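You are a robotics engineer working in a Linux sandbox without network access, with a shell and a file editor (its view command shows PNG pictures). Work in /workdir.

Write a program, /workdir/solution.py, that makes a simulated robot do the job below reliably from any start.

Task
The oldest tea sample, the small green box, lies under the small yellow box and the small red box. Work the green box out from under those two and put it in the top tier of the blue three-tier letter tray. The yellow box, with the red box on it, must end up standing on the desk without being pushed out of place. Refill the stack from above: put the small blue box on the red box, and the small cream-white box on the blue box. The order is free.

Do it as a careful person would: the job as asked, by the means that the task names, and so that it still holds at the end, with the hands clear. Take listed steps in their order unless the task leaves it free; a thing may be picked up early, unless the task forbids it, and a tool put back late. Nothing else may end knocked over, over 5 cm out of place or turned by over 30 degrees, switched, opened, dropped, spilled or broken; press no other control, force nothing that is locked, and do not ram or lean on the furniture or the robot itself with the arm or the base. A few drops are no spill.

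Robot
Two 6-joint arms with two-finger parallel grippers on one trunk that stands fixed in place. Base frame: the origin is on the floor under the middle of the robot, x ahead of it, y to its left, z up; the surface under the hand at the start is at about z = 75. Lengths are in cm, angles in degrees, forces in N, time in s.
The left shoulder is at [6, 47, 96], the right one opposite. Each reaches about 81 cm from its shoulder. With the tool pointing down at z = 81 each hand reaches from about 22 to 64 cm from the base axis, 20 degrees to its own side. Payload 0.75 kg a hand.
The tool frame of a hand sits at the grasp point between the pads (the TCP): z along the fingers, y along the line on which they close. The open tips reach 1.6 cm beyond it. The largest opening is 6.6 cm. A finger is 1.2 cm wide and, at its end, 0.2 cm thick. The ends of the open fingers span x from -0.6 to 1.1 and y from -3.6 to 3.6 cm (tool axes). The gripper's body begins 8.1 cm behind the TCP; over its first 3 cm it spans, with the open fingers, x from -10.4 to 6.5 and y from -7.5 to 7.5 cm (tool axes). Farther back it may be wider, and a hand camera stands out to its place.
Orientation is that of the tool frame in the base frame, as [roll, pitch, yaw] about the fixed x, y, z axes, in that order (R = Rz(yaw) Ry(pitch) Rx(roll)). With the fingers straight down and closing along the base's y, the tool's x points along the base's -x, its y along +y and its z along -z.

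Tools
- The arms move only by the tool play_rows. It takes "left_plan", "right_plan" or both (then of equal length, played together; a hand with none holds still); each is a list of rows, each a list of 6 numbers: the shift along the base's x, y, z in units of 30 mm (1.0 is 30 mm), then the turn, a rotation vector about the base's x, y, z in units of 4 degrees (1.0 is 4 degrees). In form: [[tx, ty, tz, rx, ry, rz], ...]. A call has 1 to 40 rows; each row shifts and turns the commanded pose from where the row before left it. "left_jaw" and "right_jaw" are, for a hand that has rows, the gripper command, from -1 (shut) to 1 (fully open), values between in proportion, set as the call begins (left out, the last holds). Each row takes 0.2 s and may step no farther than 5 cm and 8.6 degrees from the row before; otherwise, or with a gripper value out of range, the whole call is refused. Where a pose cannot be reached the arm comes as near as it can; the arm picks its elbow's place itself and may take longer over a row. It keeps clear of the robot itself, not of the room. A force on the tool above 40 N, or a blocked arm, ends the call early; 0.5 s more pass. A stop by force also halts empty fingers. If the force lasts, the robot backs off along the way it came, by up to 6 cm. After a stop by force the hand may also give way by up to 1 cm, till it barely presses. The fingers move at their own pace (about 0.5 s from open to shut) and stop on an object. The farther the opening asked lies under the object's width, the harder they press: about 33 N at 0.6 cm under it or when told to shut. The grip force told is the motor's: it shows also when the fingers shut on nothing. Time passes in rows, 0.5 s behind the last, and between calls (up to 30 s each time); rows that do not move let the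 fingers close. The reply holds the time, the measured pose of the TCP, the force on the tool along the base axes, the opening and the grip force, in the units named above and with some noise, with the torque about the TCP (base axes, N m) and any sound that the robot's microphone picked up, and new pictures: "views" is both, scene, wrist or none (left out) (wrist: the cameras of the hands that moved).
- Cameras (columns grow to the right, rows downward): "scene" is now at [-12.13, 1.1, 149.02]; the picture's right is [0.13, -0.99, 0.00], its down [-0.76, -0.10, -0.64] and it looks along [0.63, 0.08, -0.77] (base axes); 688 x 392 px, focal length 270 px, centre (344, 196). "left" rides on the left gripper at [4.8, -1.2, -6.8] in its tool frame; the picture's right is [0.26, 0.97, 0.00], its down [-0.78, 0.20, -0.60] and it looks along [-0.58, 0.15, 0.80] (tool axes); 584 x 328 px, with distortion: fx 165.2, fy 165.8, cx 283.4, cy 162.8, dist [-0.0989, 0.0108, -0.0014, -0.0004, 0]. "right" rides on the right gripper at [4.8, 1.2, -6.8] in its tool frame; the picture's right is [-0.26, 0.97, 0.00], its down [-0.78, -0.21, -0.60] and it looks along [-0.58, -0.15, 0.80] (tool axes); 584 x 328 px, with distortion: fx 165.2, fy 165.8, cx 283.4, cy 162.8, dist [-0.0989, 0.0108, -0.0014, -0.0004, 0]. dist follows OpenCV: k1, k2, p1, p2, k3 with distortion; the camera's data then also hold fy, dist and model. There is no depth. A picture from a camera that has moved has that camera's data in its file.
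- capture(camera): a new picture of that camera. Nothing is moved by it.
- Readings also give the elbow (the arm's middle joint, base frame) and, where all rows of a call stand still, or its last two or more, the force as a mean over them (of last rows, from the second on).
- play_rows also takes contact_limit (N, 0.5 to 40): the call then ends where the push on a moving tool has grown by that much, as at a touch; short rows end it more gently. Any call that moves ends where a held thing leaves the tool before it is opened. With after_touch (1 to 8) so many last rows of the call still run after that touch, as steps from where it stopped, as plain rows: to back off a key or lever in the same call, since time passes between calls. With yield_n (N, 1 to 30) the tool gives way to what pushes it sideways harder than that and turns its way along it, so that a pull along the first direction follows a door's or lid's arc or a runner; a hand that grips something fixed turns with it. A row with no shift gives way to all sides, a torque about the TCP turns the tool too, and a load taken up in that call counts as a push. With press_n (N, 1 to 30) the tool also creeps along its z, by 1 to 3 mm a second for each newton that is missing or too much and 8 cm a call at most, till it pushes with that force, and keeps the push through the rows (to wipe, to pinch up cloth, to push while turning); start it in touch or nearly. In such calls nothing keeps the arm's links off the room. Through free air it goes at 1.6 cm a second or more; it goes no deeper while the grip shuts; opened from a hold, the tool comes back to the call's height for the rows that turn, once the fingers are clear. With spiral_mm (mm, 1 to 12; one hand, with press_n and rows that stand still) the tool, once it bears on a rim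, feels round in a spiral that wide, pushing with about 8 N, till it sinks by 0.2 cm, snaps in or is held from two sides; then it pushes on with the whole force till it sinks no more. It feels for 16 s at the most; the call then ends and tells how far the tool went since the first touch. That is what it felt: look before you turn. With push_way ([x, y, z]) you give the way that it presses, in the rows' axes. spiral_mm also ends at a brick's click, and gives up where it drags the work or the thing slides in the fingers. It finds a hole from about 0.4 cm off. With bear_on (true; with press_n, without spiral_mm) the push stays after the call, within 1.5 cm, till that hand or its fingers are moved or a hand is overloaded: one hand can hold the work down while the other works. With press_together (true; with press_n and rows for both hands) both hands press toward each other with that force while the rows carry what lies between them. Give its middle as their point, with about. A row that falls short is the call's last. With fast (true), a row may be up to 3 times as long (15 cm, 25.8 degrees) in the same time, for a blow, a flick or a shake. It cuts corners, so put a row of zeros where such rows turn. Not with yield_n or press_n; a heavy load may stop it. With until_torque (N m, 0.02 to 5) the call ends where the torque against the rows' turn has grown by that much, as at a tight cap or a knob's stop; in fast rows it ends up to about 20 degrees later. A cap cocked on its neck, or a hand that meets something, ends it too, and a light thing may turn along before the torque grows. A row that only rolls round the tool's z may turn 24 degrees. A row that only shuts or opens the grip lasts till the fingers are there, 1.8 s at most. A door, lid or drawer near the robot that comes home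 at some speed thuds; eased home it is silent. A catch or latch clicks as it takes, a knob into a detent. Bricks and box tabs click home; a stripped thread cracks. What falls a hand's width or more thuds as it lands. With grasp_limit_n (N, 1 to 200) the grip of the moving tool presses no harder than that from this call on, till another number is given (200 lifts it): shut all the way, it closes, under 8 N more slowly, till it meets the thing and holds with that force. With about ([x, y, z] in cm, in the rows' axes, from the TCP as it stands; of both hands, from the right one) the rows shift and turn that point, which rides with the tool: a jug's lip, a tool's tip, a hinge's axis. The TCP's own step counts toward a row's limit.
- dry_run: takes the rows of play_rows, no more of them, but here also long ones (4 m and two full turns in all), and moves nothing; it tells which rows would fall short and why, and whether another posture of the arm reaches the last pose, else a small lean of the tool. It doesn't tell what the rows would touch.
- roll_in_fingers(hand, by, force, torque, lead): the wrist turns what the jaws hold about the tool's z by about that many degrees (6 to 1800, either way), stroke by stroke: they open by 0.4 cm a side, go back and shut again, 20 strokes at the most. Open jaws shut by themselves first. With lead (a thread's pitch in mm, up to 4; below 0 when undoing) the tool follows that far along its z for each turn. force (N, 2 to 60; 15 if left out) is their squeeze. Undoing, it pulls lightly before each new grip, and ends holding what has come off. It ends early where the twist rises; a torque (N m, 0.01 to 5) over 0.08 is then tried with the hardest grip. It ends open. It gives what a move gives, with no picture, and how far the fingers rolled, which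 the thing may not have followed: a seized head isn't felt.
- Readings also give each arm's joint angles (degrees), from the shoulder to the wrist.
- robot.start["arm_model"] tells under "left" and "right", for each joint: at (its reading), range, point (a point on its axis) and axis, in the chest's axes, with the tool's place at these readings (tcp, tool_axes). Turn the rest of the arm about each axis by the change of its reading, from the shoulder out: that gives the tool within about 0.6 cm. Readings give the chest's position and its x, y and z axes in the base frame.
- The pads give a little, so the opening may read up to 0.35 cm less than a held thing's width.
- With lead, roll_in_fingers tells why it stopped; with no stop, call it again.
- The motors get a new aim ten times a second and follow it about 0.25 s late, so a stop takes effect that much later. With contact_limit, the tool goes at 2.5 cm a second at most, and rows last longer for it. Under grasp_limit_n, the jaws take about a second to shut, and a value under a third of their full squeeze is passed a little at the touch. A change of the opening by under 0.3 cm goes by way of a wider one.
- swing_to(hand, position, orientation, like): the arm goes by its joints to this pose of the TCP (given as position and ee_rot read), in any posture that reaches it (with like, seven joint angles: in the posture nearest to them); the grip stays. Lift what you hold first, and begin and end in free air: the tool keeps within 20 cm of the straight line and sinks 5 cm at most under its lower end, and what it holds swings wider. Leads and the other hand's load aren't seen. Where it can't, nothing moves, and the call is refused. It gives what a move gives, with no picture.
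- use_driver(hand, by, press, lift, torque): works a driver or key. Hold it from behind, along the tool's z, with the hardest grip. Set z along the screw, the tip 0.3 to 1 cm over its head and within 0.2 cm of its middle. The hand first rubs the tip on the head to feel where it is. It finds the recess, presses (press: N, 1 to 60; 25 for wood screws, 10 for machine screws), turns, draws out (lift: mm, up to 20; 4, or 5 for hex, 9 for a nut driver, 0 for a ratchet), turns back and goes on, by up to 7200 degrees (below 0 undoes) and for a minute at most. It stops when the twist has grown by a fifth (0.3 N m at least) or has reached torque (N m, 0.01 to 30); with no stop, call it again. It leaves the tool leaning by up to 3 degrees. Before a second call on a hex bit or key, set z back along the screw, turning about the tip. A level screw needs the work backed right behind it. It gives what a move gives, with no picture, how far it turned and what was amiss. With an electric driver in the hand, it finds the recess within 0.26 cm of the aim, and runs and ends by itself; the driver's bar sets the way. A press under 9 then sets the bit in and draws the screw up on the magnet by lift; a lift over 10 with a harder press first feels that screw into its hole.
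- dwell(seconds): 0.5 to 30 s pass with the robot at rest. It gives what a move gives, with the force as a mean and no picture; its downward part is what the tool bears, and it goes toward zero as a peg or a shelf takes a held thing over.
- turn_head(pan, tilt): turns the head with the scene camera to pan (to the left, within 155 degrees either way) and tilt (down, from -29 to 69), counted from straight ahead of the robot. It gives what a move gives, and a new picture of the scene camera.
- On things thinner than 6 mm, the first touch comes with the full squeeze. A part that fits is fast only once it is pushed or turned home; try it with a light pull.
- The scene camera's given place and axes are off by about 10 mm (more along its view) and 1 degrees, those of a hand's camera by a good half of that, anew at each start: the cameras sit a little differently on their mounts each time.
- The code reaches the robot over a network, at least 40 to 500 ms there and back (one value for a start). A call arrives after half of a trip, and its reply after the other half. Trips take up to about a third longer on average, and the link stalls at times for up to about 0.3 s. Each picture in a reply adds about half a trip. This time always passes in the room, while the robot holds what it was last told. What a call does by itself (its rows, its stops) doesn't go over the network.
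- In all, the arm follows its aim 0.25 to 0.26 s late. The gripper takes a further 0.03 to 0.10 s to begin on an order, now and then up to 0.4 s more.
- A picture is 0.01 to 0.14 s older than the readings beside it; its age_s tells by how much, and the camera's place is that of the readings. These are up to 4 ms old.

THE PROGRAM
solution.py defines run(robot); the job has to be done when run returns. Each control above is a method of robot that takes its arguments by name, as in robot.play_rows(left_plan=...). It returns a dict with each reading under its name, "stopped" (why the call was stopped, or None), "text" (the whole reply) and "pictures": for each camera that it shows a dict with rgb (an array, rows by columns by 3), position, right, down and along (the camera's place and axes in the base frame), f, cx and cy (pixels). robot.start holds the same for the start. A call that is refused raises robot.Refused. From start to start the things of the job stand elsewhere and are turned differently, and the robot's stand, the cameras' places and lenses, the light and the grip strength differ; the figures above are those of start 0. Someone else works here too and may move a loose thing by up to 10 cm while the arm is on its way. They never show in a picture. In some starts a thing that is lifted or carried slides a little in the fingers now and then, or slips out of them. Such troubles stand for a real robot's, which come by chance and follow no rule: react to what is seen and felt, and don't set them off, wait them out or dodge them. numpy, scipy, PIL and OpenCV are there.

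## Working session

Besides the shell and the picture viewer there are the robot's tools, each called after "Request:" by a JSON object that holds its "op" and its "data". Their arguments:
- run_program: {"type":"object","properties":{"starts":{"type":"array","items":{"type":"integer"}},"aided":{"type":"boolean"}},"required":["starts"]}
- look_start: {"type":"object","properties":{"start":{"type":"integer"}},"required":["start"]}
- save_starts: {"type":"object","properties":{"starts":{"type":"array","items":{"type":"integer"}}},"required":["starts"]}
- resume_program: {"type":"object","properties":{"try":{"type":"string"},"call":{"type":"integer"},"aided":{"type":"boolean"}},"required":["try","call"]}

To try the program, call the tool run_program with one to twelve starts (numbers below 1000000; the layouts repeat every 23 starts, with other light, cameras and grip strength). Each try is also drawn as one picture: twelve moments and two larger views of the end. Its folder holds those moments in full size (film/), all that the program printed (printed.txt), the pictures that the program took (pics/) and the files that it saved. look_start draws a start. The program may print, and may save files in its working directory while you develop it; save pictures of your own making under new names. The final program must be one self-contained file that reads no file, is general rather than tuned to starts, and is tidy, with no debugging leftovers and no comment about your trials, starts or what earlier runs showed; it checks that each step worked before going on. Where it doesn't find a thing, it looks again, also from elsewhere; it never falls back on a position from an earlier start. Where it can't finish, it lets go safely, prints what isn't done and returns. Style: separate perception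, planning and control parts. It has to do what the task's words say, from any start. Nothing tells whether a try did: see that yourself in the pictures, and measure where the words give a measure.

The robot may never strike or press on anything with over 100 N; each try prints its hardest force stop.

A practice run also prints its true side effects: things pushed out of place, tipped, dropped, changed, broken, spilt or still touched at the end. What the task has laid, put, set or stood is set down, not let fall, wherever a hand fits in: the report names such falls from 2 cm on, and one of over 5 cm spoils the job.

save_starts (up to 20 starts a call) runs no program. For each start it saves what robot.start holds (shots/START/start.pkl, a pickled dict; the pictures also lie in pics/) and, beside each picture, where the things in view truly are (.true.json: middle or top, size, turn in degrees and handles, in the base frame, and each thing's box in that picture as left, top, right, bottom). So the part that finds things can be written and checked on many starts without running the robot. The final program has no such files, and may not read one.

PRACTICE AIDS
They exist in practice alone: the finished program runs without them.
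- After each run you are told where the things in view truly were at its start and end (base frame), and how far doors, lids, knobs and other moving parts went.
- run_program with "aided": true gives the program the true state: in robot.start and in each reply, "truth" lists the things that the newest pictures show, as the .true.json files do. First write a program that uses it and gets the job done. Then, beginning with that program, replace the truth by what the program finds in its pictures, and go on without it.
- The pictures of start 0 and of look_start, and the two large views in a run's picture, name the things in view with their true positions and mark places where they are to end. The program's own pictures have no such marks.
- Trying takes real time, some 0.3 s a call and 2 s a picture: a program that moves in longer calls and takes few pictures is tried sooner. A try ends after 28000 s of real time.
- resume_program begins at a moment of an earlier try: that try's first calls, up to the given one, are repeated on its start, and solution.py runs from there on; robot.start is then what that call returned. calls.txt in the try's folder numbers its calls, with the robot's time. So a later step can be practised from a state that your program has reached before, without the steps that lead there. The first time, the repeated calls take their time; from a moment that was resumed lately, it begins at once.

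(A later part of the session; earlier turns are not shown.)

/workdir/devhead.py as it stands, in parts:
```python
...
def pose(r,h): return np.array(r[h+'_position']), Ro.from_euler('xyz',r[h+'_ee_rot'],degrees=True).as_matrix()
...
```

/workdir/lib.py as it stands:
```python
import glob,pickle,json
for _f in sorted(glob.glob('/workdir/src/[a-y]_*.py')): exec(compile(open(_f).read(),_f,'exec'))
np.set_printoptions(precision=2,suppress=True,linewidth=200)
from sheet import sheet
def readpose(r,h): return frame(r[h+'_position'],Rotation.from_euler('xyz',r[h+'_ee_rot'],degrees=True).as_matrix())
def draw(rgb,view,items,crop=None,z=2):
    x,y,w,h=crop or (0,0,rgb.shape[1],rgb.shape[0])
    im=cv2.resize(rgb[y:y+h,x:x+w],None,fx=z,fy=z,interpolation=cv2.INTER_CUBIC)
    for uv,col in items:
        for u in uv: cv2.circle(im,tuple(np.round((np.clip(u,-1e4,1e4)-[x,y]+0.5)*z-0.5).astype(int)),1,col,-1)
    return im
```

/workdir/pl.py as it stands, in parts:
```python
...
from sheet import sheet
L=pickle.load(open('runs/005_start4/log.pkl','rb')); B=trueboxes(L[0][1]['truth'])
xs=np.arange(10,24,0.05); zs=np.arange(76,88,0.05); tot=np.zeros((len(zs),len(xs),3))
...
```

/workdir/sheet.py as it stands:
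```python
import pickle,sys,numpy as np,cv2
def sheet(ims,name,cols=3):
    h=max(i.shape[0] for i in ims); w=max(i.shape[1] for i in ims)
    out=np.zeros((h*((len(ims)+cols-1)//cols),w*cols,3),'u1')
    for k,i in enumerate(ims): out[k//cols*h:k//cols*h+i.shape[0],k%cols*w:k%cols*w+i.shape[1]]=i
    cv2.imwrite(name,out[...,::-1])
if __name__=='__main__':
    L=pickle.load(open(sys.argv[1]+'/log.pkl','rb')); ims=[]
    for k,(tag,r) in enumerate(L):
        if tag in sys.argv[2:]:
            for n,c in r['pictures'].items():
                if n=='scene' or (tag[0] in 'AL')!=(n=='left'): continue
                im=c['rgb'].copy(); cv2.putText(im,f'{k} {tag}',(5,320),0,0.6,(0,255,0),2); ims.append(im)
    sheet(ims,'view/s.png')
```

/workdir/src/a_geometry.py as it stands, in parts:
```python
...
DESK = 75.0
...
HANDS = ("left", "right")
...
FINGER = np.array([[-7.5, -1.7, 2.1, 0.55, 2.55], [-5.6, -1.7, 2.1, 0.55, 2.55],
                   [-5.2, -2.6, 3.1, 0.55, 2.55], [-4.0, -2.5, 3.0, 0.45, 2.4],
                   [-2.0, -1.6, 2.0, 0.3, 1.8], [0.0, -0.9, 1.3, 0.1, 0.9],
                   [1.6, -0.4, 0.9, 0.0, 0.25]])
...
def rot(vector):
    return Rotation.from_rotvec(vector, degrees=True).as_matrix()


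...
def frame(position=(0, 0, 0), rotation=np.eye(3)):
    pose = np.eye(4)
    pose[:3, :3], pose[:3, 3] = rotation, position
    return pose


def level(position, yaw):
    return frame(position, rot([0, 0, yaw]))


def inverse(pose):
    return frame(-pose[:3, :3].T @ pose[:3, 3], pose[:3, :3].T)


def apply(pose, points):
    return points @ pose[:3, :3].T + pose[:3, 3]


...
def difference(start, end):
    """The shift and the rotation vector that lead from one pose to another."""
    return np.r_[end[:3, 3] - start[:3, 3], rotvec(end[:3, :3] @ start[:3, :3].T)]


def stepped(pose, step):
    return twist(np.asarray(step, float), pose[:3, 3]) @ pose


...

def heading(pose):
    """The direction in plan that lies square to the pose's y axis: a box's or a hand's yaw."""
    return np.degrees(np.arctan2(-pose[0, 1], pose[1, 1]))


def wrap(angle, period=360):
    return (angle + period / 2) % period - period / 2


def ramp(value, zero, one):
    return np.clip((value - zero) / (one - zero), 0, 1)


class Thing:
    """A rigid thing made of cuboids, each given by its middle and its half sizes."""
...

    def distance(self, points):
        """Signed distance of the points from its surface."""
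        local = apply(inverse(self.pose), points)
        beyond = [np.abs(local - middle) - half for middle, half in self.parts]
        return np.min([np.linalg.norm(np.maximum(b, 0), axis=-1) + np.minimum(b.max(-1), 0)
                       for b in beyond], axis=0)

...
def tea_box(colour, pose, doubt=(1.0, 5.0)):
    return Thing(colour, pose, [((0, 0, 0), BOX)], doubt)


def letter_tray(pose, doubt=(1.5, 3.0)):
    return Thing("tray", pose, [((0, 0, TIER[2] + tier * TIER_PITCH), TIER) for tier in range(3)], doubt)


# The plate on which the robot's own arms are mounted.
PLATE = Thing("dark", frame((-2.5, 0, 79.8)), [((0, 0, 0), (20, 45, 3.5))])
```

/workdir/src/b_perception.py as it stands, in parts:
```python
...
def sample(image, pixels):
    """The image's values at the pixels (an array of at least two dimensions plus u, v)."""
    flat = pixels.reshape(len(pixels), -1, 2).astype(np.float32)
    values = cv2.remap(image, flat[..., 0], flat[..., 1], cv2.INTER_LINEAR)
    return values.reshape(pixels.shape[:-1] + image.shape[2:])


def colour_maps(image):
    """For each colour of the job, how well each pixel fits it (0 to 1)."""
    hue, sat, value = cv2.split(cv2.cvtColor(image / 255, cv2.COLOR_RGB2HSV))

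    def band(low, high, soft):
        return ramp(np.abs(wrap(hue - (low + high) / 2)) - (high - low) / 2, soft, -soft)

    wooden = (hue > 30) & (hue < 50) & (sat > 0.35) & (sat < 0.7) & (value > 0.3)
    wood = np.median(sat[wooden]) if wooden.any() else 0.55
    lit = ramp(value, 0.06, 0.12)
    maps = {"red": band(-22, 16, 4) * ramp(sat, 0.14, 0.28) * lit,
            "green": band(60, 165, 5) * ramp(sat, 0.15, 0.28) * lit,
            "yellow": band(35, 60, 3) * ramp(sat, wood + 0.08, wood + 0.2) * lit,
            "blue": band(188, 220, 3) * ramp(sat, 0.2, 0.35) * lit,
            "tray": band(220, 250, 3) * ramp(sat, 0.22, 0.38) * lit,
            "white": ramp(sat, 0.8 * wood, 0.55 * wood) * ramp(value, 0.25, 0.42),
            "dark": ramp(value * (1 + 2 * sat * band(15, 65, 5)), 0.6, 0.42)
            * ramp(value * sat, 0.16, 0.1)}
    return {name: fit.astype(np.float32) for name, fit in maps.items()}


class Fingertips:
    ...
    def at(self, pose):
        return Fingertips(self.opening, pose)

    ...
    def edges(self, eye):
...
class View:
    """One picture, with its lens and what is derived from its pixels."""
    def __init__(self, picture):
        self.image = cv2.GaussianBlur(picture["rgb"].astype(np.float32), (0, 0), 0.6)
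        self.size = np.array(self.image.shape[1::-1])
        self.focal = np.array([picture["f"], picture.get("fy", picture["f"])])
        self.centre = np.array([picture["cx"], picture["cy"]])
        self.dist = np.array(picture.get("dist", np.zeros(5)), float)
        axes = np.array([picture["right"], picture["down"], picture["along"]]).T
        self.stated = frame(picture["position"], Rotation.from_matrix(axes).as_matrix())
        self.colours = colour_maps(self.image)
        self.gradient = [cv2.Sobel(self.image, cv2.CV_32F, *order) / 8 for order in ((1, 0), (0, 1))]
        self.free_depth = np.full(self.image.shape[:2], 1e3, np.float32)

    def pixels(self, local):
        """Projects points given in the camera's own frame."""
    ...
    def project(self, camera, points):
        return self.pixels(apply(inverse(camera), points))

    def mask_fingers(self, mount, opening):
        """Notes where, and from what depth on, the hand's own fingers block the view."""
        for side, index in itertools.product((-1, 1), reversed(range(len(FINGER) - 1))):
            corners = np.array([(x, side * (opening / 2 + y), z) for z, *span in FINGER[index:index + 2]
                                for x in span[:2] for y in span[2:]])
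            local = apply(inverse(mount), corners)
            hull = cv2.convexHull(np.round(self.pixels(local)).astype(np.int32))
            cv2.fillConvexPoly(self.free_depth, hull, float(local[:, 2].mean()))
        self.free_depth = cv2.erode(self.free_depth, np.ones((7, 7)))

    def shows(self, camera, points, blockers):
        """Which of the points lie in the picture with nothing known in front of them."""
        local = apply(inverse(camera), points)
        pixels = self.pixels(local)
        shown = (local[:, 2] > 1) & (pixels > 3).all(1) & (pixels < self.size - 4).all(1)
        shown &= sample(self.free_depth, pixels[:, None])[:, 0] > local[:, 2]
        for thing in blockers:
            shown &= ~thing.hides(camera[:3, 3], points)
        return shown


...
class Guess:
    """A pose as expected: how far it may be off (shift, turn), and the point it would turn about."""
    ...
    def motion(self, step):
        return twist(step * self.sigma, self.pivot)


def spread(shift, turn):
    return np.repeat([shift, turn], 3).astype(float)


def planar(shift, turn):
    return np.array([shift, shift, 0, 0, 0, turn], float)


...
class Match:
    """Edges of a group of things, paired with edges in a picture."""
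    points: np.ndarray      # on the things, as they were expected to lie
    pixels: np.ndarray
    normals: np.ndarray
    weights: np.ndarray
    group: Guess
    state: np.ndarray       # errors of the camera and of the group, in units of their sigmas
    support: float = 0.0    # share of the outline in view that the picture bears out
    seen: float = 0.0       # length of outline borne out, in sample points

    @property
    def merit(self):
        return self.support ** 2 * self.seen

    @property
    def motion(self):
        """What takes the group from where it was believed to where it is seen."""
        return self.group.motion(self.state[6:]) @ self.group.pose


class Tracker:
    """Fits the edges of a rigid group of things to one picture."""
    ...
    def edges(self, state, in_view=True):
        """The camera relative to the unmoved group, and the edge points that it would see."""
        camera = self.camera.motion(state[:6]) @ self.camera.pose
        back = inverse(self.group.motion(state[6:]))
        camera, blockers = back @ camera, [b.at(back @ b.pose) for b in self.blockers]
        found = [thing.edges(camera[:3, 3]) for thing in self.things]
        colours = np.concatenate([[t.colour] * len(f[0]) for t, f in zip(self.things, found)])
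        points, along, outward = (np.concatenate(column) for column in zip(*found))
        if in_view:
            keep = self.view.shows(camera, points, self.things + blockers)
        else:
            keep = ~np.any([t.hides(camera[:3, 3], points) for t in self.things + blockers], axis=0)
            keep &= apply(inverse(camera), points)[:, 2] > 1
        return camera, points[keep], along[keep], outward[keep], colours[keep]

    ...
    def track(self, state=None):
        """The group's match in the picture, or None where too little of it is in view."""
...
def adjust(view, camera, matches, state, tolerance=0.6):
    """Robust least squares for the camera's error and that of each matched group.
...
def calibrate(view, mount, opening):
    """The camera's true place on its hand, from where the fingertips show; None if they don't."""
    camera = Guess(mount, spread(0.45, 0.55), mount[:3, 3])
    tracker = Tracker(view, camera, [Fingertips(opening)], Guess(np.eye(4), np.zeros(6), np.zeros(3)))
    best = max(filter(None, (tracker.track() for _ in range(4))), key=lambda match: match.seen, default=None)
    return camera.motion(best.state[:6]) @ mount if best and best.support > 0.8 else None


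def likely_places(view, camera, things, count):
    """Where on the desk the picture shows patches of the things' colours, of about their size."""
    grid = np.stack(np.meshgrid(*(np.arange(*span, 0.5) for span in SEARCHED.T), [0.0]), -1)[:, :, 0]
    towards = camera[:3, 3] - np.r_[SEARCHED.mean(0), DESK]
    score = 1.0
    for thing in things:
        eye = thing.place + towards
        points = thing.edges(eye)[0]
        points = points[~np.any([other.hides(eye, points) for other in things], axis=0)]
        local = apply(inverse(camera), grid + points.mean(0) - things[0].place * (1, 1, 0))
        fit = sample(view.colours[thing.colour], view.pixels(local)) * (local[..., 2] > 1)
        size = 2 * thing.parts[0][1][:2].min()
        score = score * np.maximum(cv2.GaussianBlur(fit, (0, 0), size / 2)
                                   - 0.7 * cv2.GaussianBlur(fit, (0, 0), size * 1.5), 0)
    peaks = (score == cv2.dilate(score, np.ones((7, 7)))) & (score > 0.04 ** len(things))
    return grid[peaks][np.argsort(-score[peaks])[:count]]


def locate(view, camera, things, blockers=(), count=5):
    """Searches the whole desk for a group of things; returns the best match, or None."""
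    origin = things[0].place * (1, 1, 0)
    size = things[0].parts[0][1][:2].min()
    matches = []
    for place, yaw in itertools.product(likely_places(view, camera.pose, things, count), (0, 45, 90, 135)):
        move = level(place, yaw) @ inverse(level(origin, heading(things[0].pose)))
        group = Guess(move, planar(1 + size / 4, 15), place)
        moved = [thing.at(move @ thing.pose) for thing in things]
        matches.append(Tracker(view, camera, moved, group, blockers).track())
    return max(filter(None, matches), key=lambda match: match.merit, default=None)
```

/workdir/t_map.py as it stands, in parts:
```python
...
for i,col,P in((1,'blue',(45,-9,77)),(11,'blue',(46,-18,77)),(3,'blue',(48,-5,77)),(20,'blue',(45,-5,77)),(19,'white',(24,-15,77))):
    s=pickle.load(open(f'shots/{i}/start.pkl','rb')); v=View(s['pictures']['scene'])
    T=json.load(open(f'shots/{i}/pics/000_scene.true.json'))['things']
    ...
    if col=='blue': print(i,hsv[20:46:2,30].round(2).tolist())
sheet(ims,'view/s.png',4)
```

```bash
cd /workdir && python3 - <<'E'
p='src/a_geometry.py'; s=open(p).read()
s=s.replace('''def heading(pose):''','''def between(start, end, pace):
    """Evenly spaced poses that lead from start to end, at most pace cm or twice as many degrees apart."""
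    step = difference(start, end)
    count = max(1, int(np.ceil(max(np.linalg.norm(step[:3]), np.linalg.norm(step[3:]) / 2) / pace)))
    return [stepped(start, step * (index + 1) / count) for index in range(count)]


def heading(pose):''')
s=s.replace('''    def distance(self, points):''','''    def moved(self, motion):
        return self.at(motion @ self.pose)

    def corners(self):
        signs = np.array(list(itertools.product((-1, 1), repeat=3)))
        return apply(self.pose, np.vstack([middle + signs * half for middle, half in self.parts]))

    def distance(self, points):''')
s=s.replace('''# The plate on which''','''def cuboid(pose, half):
    return Thing("dark", pose, [((0, 0, 0), half)])


DESKTOP = cuboid(frame((50, 0, DESK - 5)), (100, 100, 5))
# The plate on which''')
s=s.replace('''PLATE = Thing("dark", frame((-2.5, 0, 79.8)), [((0, 0, 0), (20, 45, 3.5))])''','''PLATE = cuboid(frame((-2.5, 0, 79.8)), (20, 45, 3.5))
# A hand behind its fingers, in the tool frame: rail, motor, the two camera housings, wrist.
HOUSINGS = [cuboid(frame(middle, rot([0, lean, 0])), half) for middle, half, lean in (
    ((0.25, 0, -8.7), (1.95, 7.5, 1.2), 0), ((-0.65, 0, -11.45), (2.85, 2.5, 1.55), 0),
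    ((5.1, 0, -8.0), (0.8, 2.2, 0.8), -36), ((-8.3, 0, -11.3), (2.1, 2.2, 1.3), 25),
    ((0, 0, -17.5), (2.6, 2.6, 4.5), 0))]


def hand_parts(pose, opening):
    """A hand as cuboids, for the other hand to keep clear of and for cameras not to look through."""
    fingers = [cuboid(frame(((x0 + x1) / 2, side * (opening / 2 + y1 / 2), (z + upper[0]) / 2)),
                      ((x1 - x0) / 2, y1 / 2, (upper[0] - z) / 2))
               for (z, x0, x1, _, y1), upper in itertools.pairwise(FINGER[[0, 2, 4, 5, 6]]) for side in (-1, 1)]
    return [part.moved(pose) for part in fingers + HOUSINGS]''')
open(p,'w').write(s)

p='src/b_perception.py'; s=open(p).read()
s=s.replace('''"blue": band(188, 220, 3) * ramp(sat, 0.2, 0.35) * lit,''','''"blue": band(185, 220, 3) * ramp(sat, 0.12, 0.28) * lit,''')
s=s.replace('''    return {name: fit.astype(np.float32) for name, fit in maps.items()}
''','''    maps["grey"] = ramp(sat, 0.7 * wood, 0.45 * wood) * ramp(value, 0.15, 0.3)
    return {name: fit.astype(np.float32) for name, fit in maps.items()}
''')
s=s.replace('''        self.colours = colour_maps(self.image)
''','''        self.pure = colour_maps(self.image)
        # Labels, glare and deep shade take a box's colour away, so grey counts by half.
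        self.colours = {name: fit if name in ("white", "dark") else np.maximum(fit, self.pure["grey"] / 2)
                        for name, fit in self.pure.items()}
''')
s=s.replace("fit = sample(view.colours[thing.colour], view.pixels(local))","fit = sample(view.pure[thing.colour], view.pixels(local))")
a=s.index('    def mask_fingers'); b=s.index('    def shows')
s=s[:a]+'''    def mask(self, mount, corners):
        """Notes where, and from what depth on, a convex body on the hand blocks the view."""
        local = apply(inverse(mount), corners)
        depth = np.full_like(self.free_depth, 1e3)
        hull = cv2.convexHull(np.round(self.pixels(local)).astype(np.int32))
        cv2.fillConvexPoly(depth, hull, float(local[:, 2].mean()))
        self.free_depth = np.minimum(self.free_depth, cv2.erode(depth, np.ones((7, 7))))

    def mask_fingers(self, mount, opening):
        for side, sections in itertools.product((-1, 1), itertools.pairwise(FINGER)):
            self.mask(mount, np.array([(x, side * (opening / 2 + y), z) for z, *span in sections
                                       for x in span[:2] for y in span[2:]]))

'''+s[b:]
s=s.replace("[b.at(back @ b.pose) for b in self.blockers]","[thing.moved(back) for thing in self.blockers]")
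s=s.replace("moved = [thing.at(move @ thing.pose) for thing in things]","moved = [thing.moved(move) for thing in things]")
s+='''

class World:
    """What is known of the things that stand on the desk, by colour."""

    def __init__(self):
        self.things = {}
        self.groups = []        # colours of the things that stand together, from the bottom up

    def __getitem__(self, colour):
        return self.things[colour]

    def group_of(self, colour):
        return next(group for group in self.groups if colour in group)

    def add(self, thing, on=None):
        self.things[thing.colour] = thing
        if on:
            self.group_of(on).append(thing.colour)
        else:
            self.groups.append([thing.colour])

    def remove(self, colour):
        self.group_of(colour).remove(colour)
        self.groups = [group for group in self.groups if group]
        return self.things.pop(colour)

    def others(self, *colours):
        return [PLATE] + [thing for colour, thing in self.things.items() if colour not in colours]

    def match(self, view, camera, group, blockers, sought):
        """Fits a group where it is believed to be; a sought one also anywhere else on the desk."""
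        things = [self[colour] for colour in group]
        guess = Guess(np.eye(4), planar(*things[0].doubt), things[0].place)
        tracker = Tracker(view, camera, things, guess, self.others(*group) + blockers)
        found = [tracker.track()] if len(tracker.edges(np.zeros(12))[1]) >= 12 else []
        if sought and not any(match and match.support > 0.75 for match in found):
            found.append(locate(view, camera, things, tracker.blockers))
        best = max(filter(None, found), key=lambda match: match.merit, default=None)
        return best if best and best.good else None

    def observe(self, view, camera, blockers=(), sought=()):
        """Updates the things from one picture.

        Returns the matches by colour, the camera's error and the doubt that is left about it."""
        found = [(group, self.match(view, camera, group, list(blockers), set(group) & set(sought)))
                 for group in self.groups]
        found = [(group, match) for group, match in found if match]
        plate = Tracker(view, camera, [PLATE], Guess(np.eye(4), planar(0.1, 0.1), PLATE.place),
                        list(self.things.values()) + list(blockers)).track()
        matches = [match for _, match in found] + ([plate] if plate and plate.good else [])
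        state = np.zeros(6 + 6 * len(matches))
        for tolerance in (30, 5, 1.5, 0.6):
            state, cover = adjust(view, camera, matches, state, tolerance)
        sigmas = np.sqrt(np.diag(cover)).reshape(-1, 6)
        for (group, match), own, sigma in zip(found, state[6:].reshape(-1, 6), sigmas[1:]):
            match.state = np.r_[state[:6], own]
            away = np.linalg.norm(match.group.pivot[:2] - camera.pose[:2, 3]) + camera.pose[2, 3] - DESK
            sigma = sigma * match.group.sigma
            for colour in group:
                self.things[colour] = self[colour].moved(match.motion)
                self[colour].doubt = (max(*sigma[:2], 0.2 + 0.008 * away), max(sigma[5], 1 + 0.03 * away))
        seen = {colour: match for group, match in found for colour in group}
        return seen, camera.motion(state[:6]), sigmas[0] * camera.sigma
'''
s=s.replace('''    @property
    def merit(self):''','''    @property
    def good(self):
        return self.support > 0.55 and self.seen > 10

    @property
    def merit(self):''')
open(p,'w').write(s)
E
cat > t_obs.py <<'E'
from lib import *
import time,sys
L=pickle.load(open(sys.argv[1]+'/log.pkl','rb')); T=L[0][1]['truth']
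tb=[(np.array(t['centre']),wrap(t['yaw']+90,180)) for t in T if t['name'].startswith('tea')]
def mk():
    W=World(); st=sorted([t for t in tb if abs(t[0][0]-32)<.01],key=lambda t:t[0][2]); lo=sorted([t for t in tb if abs(t[0][0]-32)>.01],key=lambda t:-t[0][0])
    for c,t,on in zip(('green','yellow','red','blue','white'),st+lo,(None,'green','green',None,None)): W.add(tea_box(c,level(t[0]+(0,0,.05),t[1]),(.6,2)),on)
    W.add(letter_tray(frame(np.r_[[t['top'][:2] for t in T if 'tier' in t['name']][0],75]),(.6,2))); return W
s=L[0][1]; M={}
for h in HANDS:
    w=View(s['pictures'][h]); M[h]=calibrate(w,inverse(readpose(s,h))@w.stated,6.6)
ims=[]
for k,(tag,r) in enumerate(L):
    for n,c in r['pictures'].items():
        if k==0 or (n!='scene' and (tag[0] in 'AL')!=(n=='left')) or tag.startswith('jaw'): continue
        W=mk(); W0=mk(); v=View(c); t0=time.time()
        if n=='scene': cam=Guess(v.stated,spread(1,1),v.stated[:3,3])
        else:
            P=readpose(r,n); cam=Guess(P@M[n],spread(.6,2.5),P[:3,3]); v.mask_fingers(M[n],r[n+'_width'])
        seen,mo,sg=W.observe(v,cam)
        print(k,tag,n,difference(frame(cam.pivot),mo@frame(cam.pivot)),sg[[0,1,5]],' '.join('%s s%.2f n%d %s'%(c[0],m.support,m.seen,difference(W0[c].pose,W[c].pose)[[0,1,5]].round(1)) for c,m in seen.items() if c not in('yellow','red')),round(time.time()-t0,1))
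        C=mo@cam.pose; items=[]
        for th in W.others():
            p=th.edges(C[:3,3])[0]; p=p[v.shows(C,p,W.others())] 
            if len(p): items.append((v.project(C,p),(0,255,0) if th.colour in seen else (255,0,255)))
        im=draw(c['rgb'],v,items,None,1); cv2.putText(im,f'{k} {tag}',(5,320),0,0.6,(0,255,0),2); ims.append(im[:328,:584])
sheet(ims[:15],'view/s.png',3)
E
time python3 t_obs.py runs/005_start4
```

```text
3 head scene [ 0.48 -1.26  0.36 -0.02 -0.57 -0.17] [0.15 0.33 0.14] g s0.70 n72 [-0.2 -1.2 -0. ] b s1.00 n43 [-0.1 -1.2  0.1] w s0.88 n39 [-0.1 -1.3 -0.5] t s0.91 n173 [ 0.1 -1.1  0.2] 0.5
4 A104 left [-0.44  0.46  1.03 -1.9   3.15 -4.4 ] [0.2  0.3  0.16] g s0.94 n34 [-0.2 -0.4  0.4] w s1.00 n43 [-0.1 -0.3 -0.2] t s0.82 n82 [ 0.6 -0.2 -0.8] 0.3
5 A96 left [-0.07  0.44  1.   -2.42  4.97 -2.31] [0.34 0.32 0.77] g s0.97 n35 [-0.1 -0.2  0.9] w s1.00 n49 [-0.1 -0.2  0.7] t s0.80 n53 [ 0.2 -0.1  0.1] 0.3
6 A92 scene [ 0.41 -0.61  0.19 -0.21 -0.67 -0.28] [0.16 0.37 0.15] g s0.70 n72 [-0.2 -0.9  0.6] b s0.98 n42 [-0.  -0.9  0.1] w s0.85 n37 [-0.1 -0.9 -0.5] t s0.72 n136 [ 0.1 -0.8 -0. ] 0.5
6 A92 left [ 0.07  0.45  0.95 -2.45  5.49 -1.82] [0.32 0.32 0.77] g s0.97 n31 [ 0.  -0.1  0.9] w s1.00 n50 [-0.  -0.2  0.8] t s0.85 n52 [-0.  -0.1  0.2] 0.3
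8 Ltray left [-0.3   0.57  0.34 -1.26  3.69 -2.35] [0.36 0.32 0.77] b s0.92 n43 [ 0.1 -0.2 -0.7] w s0.98 n48 [ 0.1 -0.4  0. ] t s0.97 n141 [0.1 0.  0.5] 0.4
9 Ltray2 left [-0.08  0.27  0.05 -0.65  2.67 -1.01] [0.44 0.45 1.37] t s0.99 n170 [ 0.1 -0.3  1.2] 0.2
11 survey right [-0.5   0.    0.2   2.5   2.04 -0.05] [0.31 0.37 0.77] b s0.90 n43 [ 0.1 -0.  -0.3] w s1.00 n42 [-0.  -0.   0.7] t s0.69 n108 [0.4 0.  0.3] 0.4
12 hi right [ 0.04 -0.03  0.69  3.58  1.42 -0.12] [0.29 0.29 0.74] g s0.96 n110 [-0.1  0.1  0.6] b s1.00 n17 [-0.  -0.  -0.3] w s0.72 n36 [-0.   0.1  0.4] t s0.91 n53 [ 0.1 -0.1  0.3] 0.4
13 mid right [ 0.02 -0.21  0.36  3.71  2.27 -0.32] [0.28 0.3  0.75] g s0.95 n108 [-0.4  0.1  0.2] b s0.84 n16 [-0.2 -0.2 -0.8] w s0.74 n34 [-0.3  0.  -0.1] t s0.79 n53 [1.  0.3 1.1] 0.4
14 lo right [ 0.25 -0.15  0.74  3.25  1.63 -0.42] [0.36 0.37 1.07] g s0.96 n109 [-0.2  0.2  0.7] b s0.84 n16 [-0.  -0.1 -0.5] 0.4
16 hi right [-0.19 -0.21  0.54  2.36  1.81 -0.48] [0.13 0.26 0.21] g s0.90 n96 [ 0.  -0.1  0.6] b s0.90 n19 [ 0.2 -0.3 -0.2] w s1.00 n15 [-0.  -0.2 -0. ] t s0.77 n90 [1.7 1.3 1.5] 0.4
17 mid right [ 0.3  -0.23  0.61  1.56  2.01 -1.19] [0.13 0.26 0.22] g s0.95 n94 [ 0.2 -0.2  0.1] b s1.00 n27 [ 0.3 -0.4 -0.6] w s1.00 n17 [ 0.1 -0.3  0.3] t s0.79 n65 [1.4 1.4 2.9] 0.4
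18 lo right [-0.17 -0.12  0.43  2.37  1.39 -0.78] [0.28 0.3  0.71] g s0.93 n91 [-0.5  0.2  0.9] b s0.97 n31 [-0.2  0.3  0.1] w s1.00 n21 [-0.3  0.1  1. ] t s0.73 n35 [ 1.2 -0.5  2. ] 0.4
21 B14 right [-0.25 -0.49 -0.72 -0.58  3.13 -0.22] [0.11 0.28 0.22] g s0.90 n86 [-0.2 -0.   0.2] b s0.85 n36 [-0.1 -0.2 -0.2] w s1.00 n50 [-0.3 -0.1 -0.2] t s0.96 n178 [1.2 0.9 1.1] 0.4
22 B8 right [-0.24 -0.4  -0.66 -0.31  3.15 -1.24] [0.28 0.33 0.67] g s0.92 n86 [-0.2  0.1 -0.4] b s0.69 n29 [-0.3 -0.2 -0.4] w s0.84 n42 [-0.4 -0.  -0.7] t s0.94 n164 [1.2 0.6 0.2] 0.4
23 B5 scene [ 0.41 -0.21  0.89  0.18 -0.17 -0.52] [0.37 0.64 0.56] b s0.96 n42 [-0.5 -0.3 -0.1] w s0.63 n28 [-0.6 -0.3 -0.3] t s0.91 n173 [1.  0.7 1.1] 0.4
23 B5 right [-0.19 -0.3  -0.7  -0.33  3.06 -2.05] [0.29 0.32 0.68] g s0.88 n76 [-0.1  0.1 -1. ] b s0.77 n26 [-0.2 -0.1  3.1] w s0.82 n41 [-0.6 -0.  -1.4] t s0.91 n131 [ 1.   0.3 -0.1] 0.4
26 plat right [ 0.04 -0.25  0.65  2.41  1.07 -2.4 ] [0.33 0.35 0.73] g s0.85 n87 [-0.4 -0.1 -1.7] w s0.95 n20 [-0.5 -0.2 -0.4] t s0.63 n68 [0.9 0.5 1.2] 0.4
28 Rtray right [-0.82 -0.32  0.03  2.14  2.19  0.43] [0.44 0.49 1.18] t s0.86 n139 [ 0.8  0.3 -0. ] 0.1
29 Rtray2 right [-0.93 -0.61 -0.14  1.98  1.56 -1.18] [0.44 0.49 1.21] t s0.89 n144 [0.9 0.6 0.2] 0.1
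real	0m9.371s
user	0m9.371s
sys	0m0.156s
```

View /workdir/view/s.png

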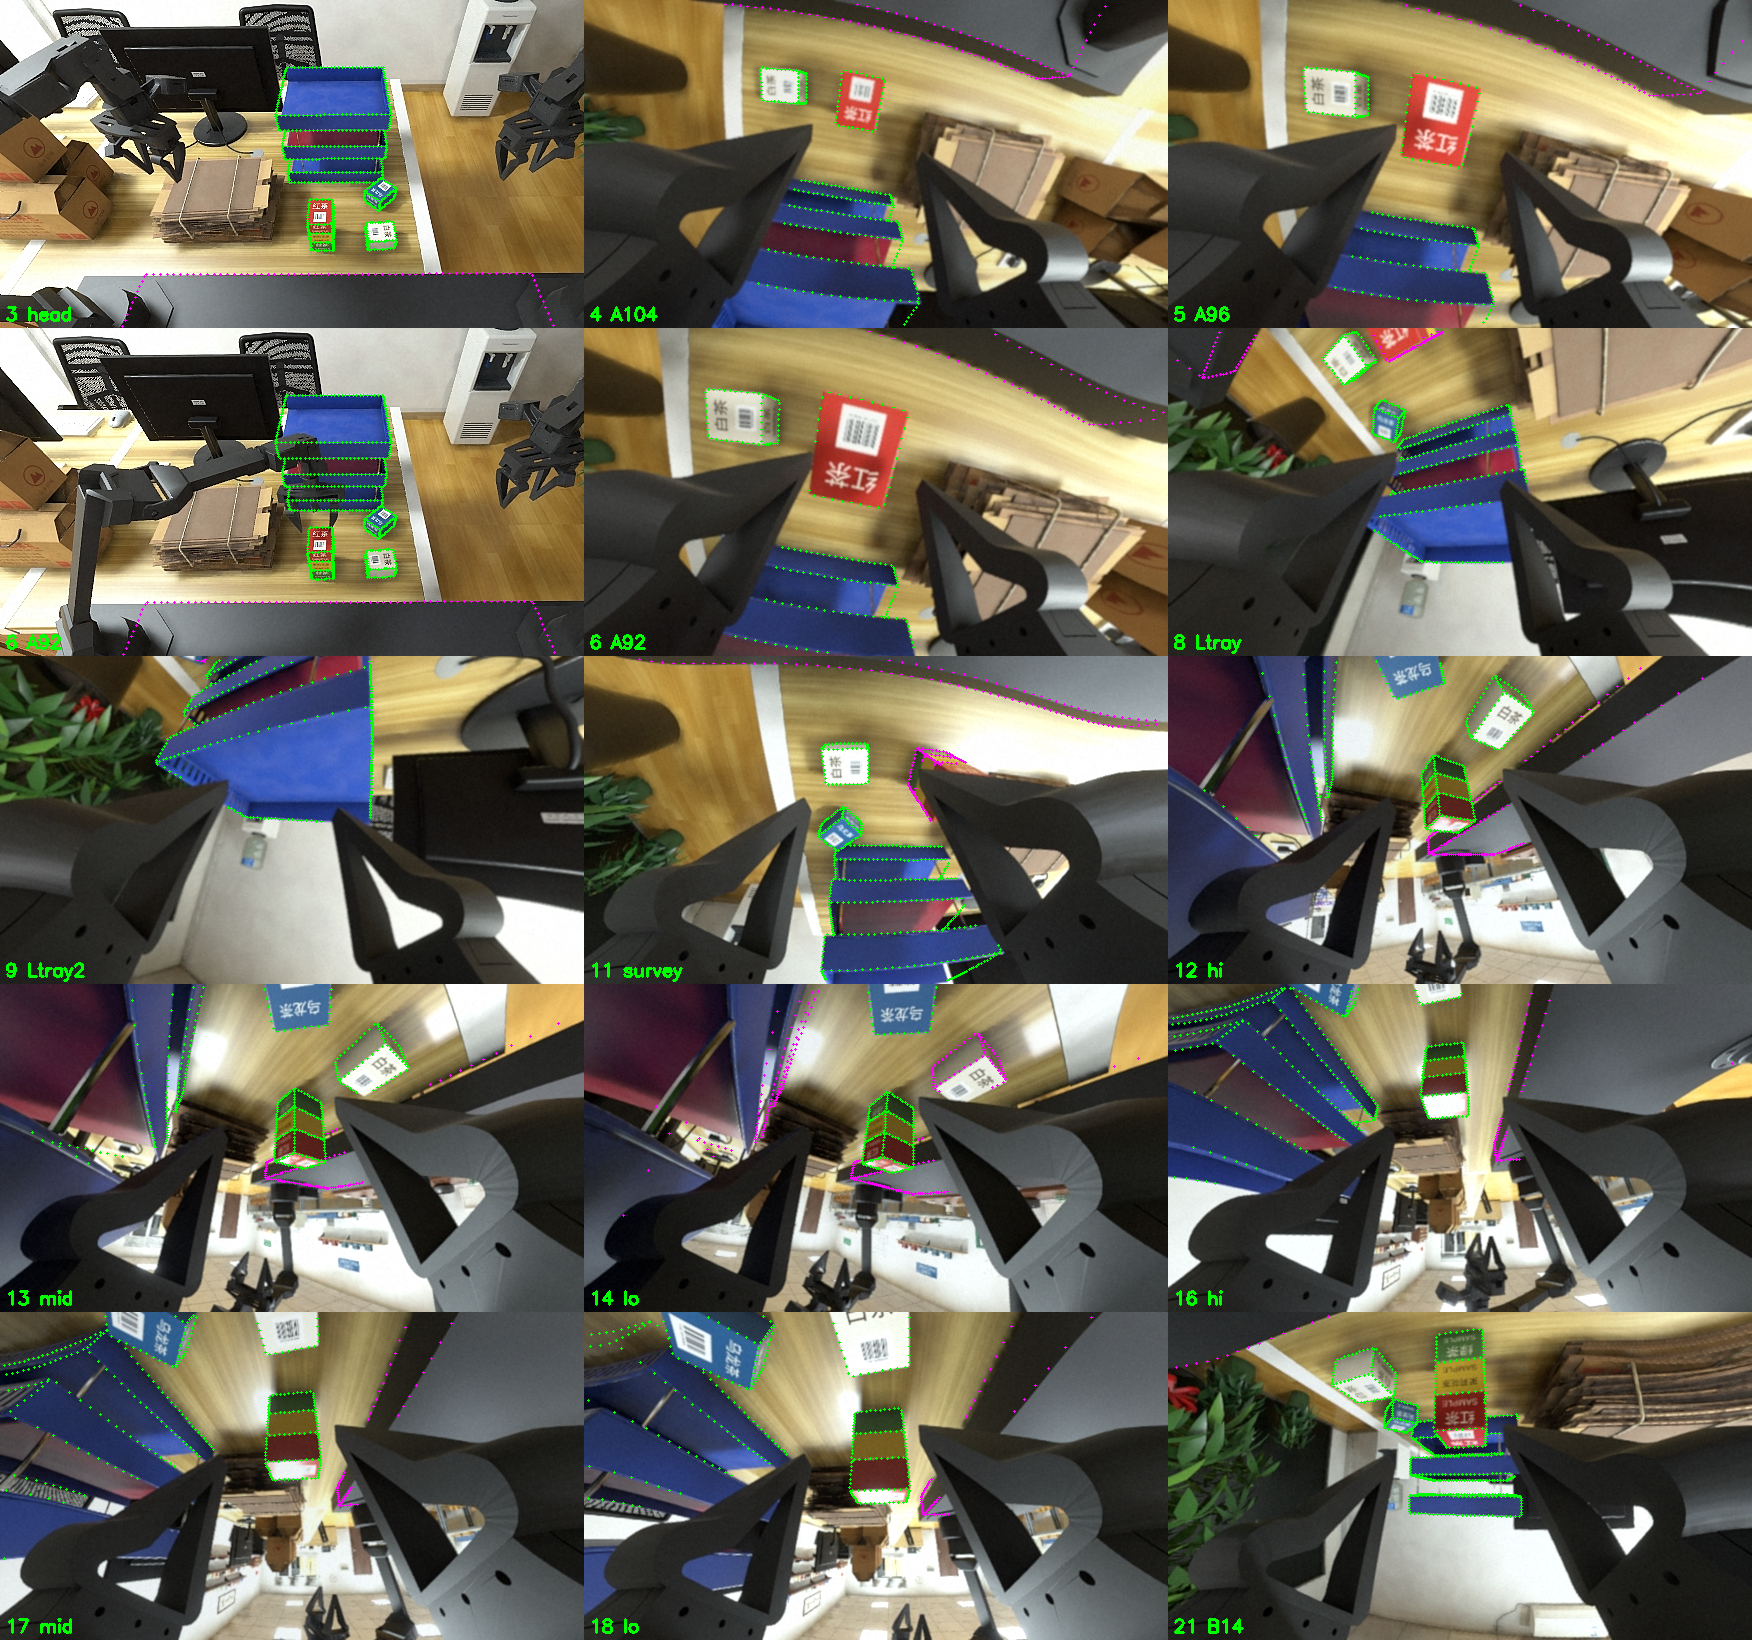

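```bash
cd /workdir && cat > t_pl.py <<'E'
exec(open('t_obs.py').read().split('ims=[]')[0])
ims=[]
for k,crop in((5,(200,0,380,120)),(11,(200,0,380,120)),(17,(290,0,290,170)),(21,(0,0,290,120)),(26,(0,0,584,200)),(12,(290,0,290,200))):
    tag,r=L[k]; n='left' if tag[0] in 'AL' else 'right'; c=r['pictures'][n]; W=mk(); v=View(c)
    for t in W.things.values(): t.doubt=(.05,.2)
    W['tray'].doubt=(1.5,3)
    P=readpose(r,n); cam=Guess(P@M[n],spread(.6,2.5),P[:3,3]); v.mask_fingers(M[n],r[n+'_width'])
    seen,mo,sg=W.observe(v,cam); C=mo@cam.pose; print(k,C[:3,3])
    y=np.arange(-45,45,2.); items=[(v.project(C,np.c_[0*y+x,y,0*y+z]),col) for x,z,col in((17.5,83.3,(255,0,255)),(17.5,76.3,(0,255,0)),(17.5,75,(255,0,0)))]
    g=(255*(c['rgb']/255.)**0.6).astype('u1')
    ims.append(draw(g,v,items,crop,2 if crop[2]<400 else 1))
sheet(ims,'view/s.png',2)
E
python3 t_pl.py runs/005_start4
```

```text
5 [ 30.57   5.72 103.79]
11 [ 22.47  -8.81 106.85]
17 [ 30.92 -16.18  99.77]
21 [10.43  8.06 95.52]
26 [ 27.72 -21.28  96.55]
12 [ 48.42 -17.46 100.28]
```

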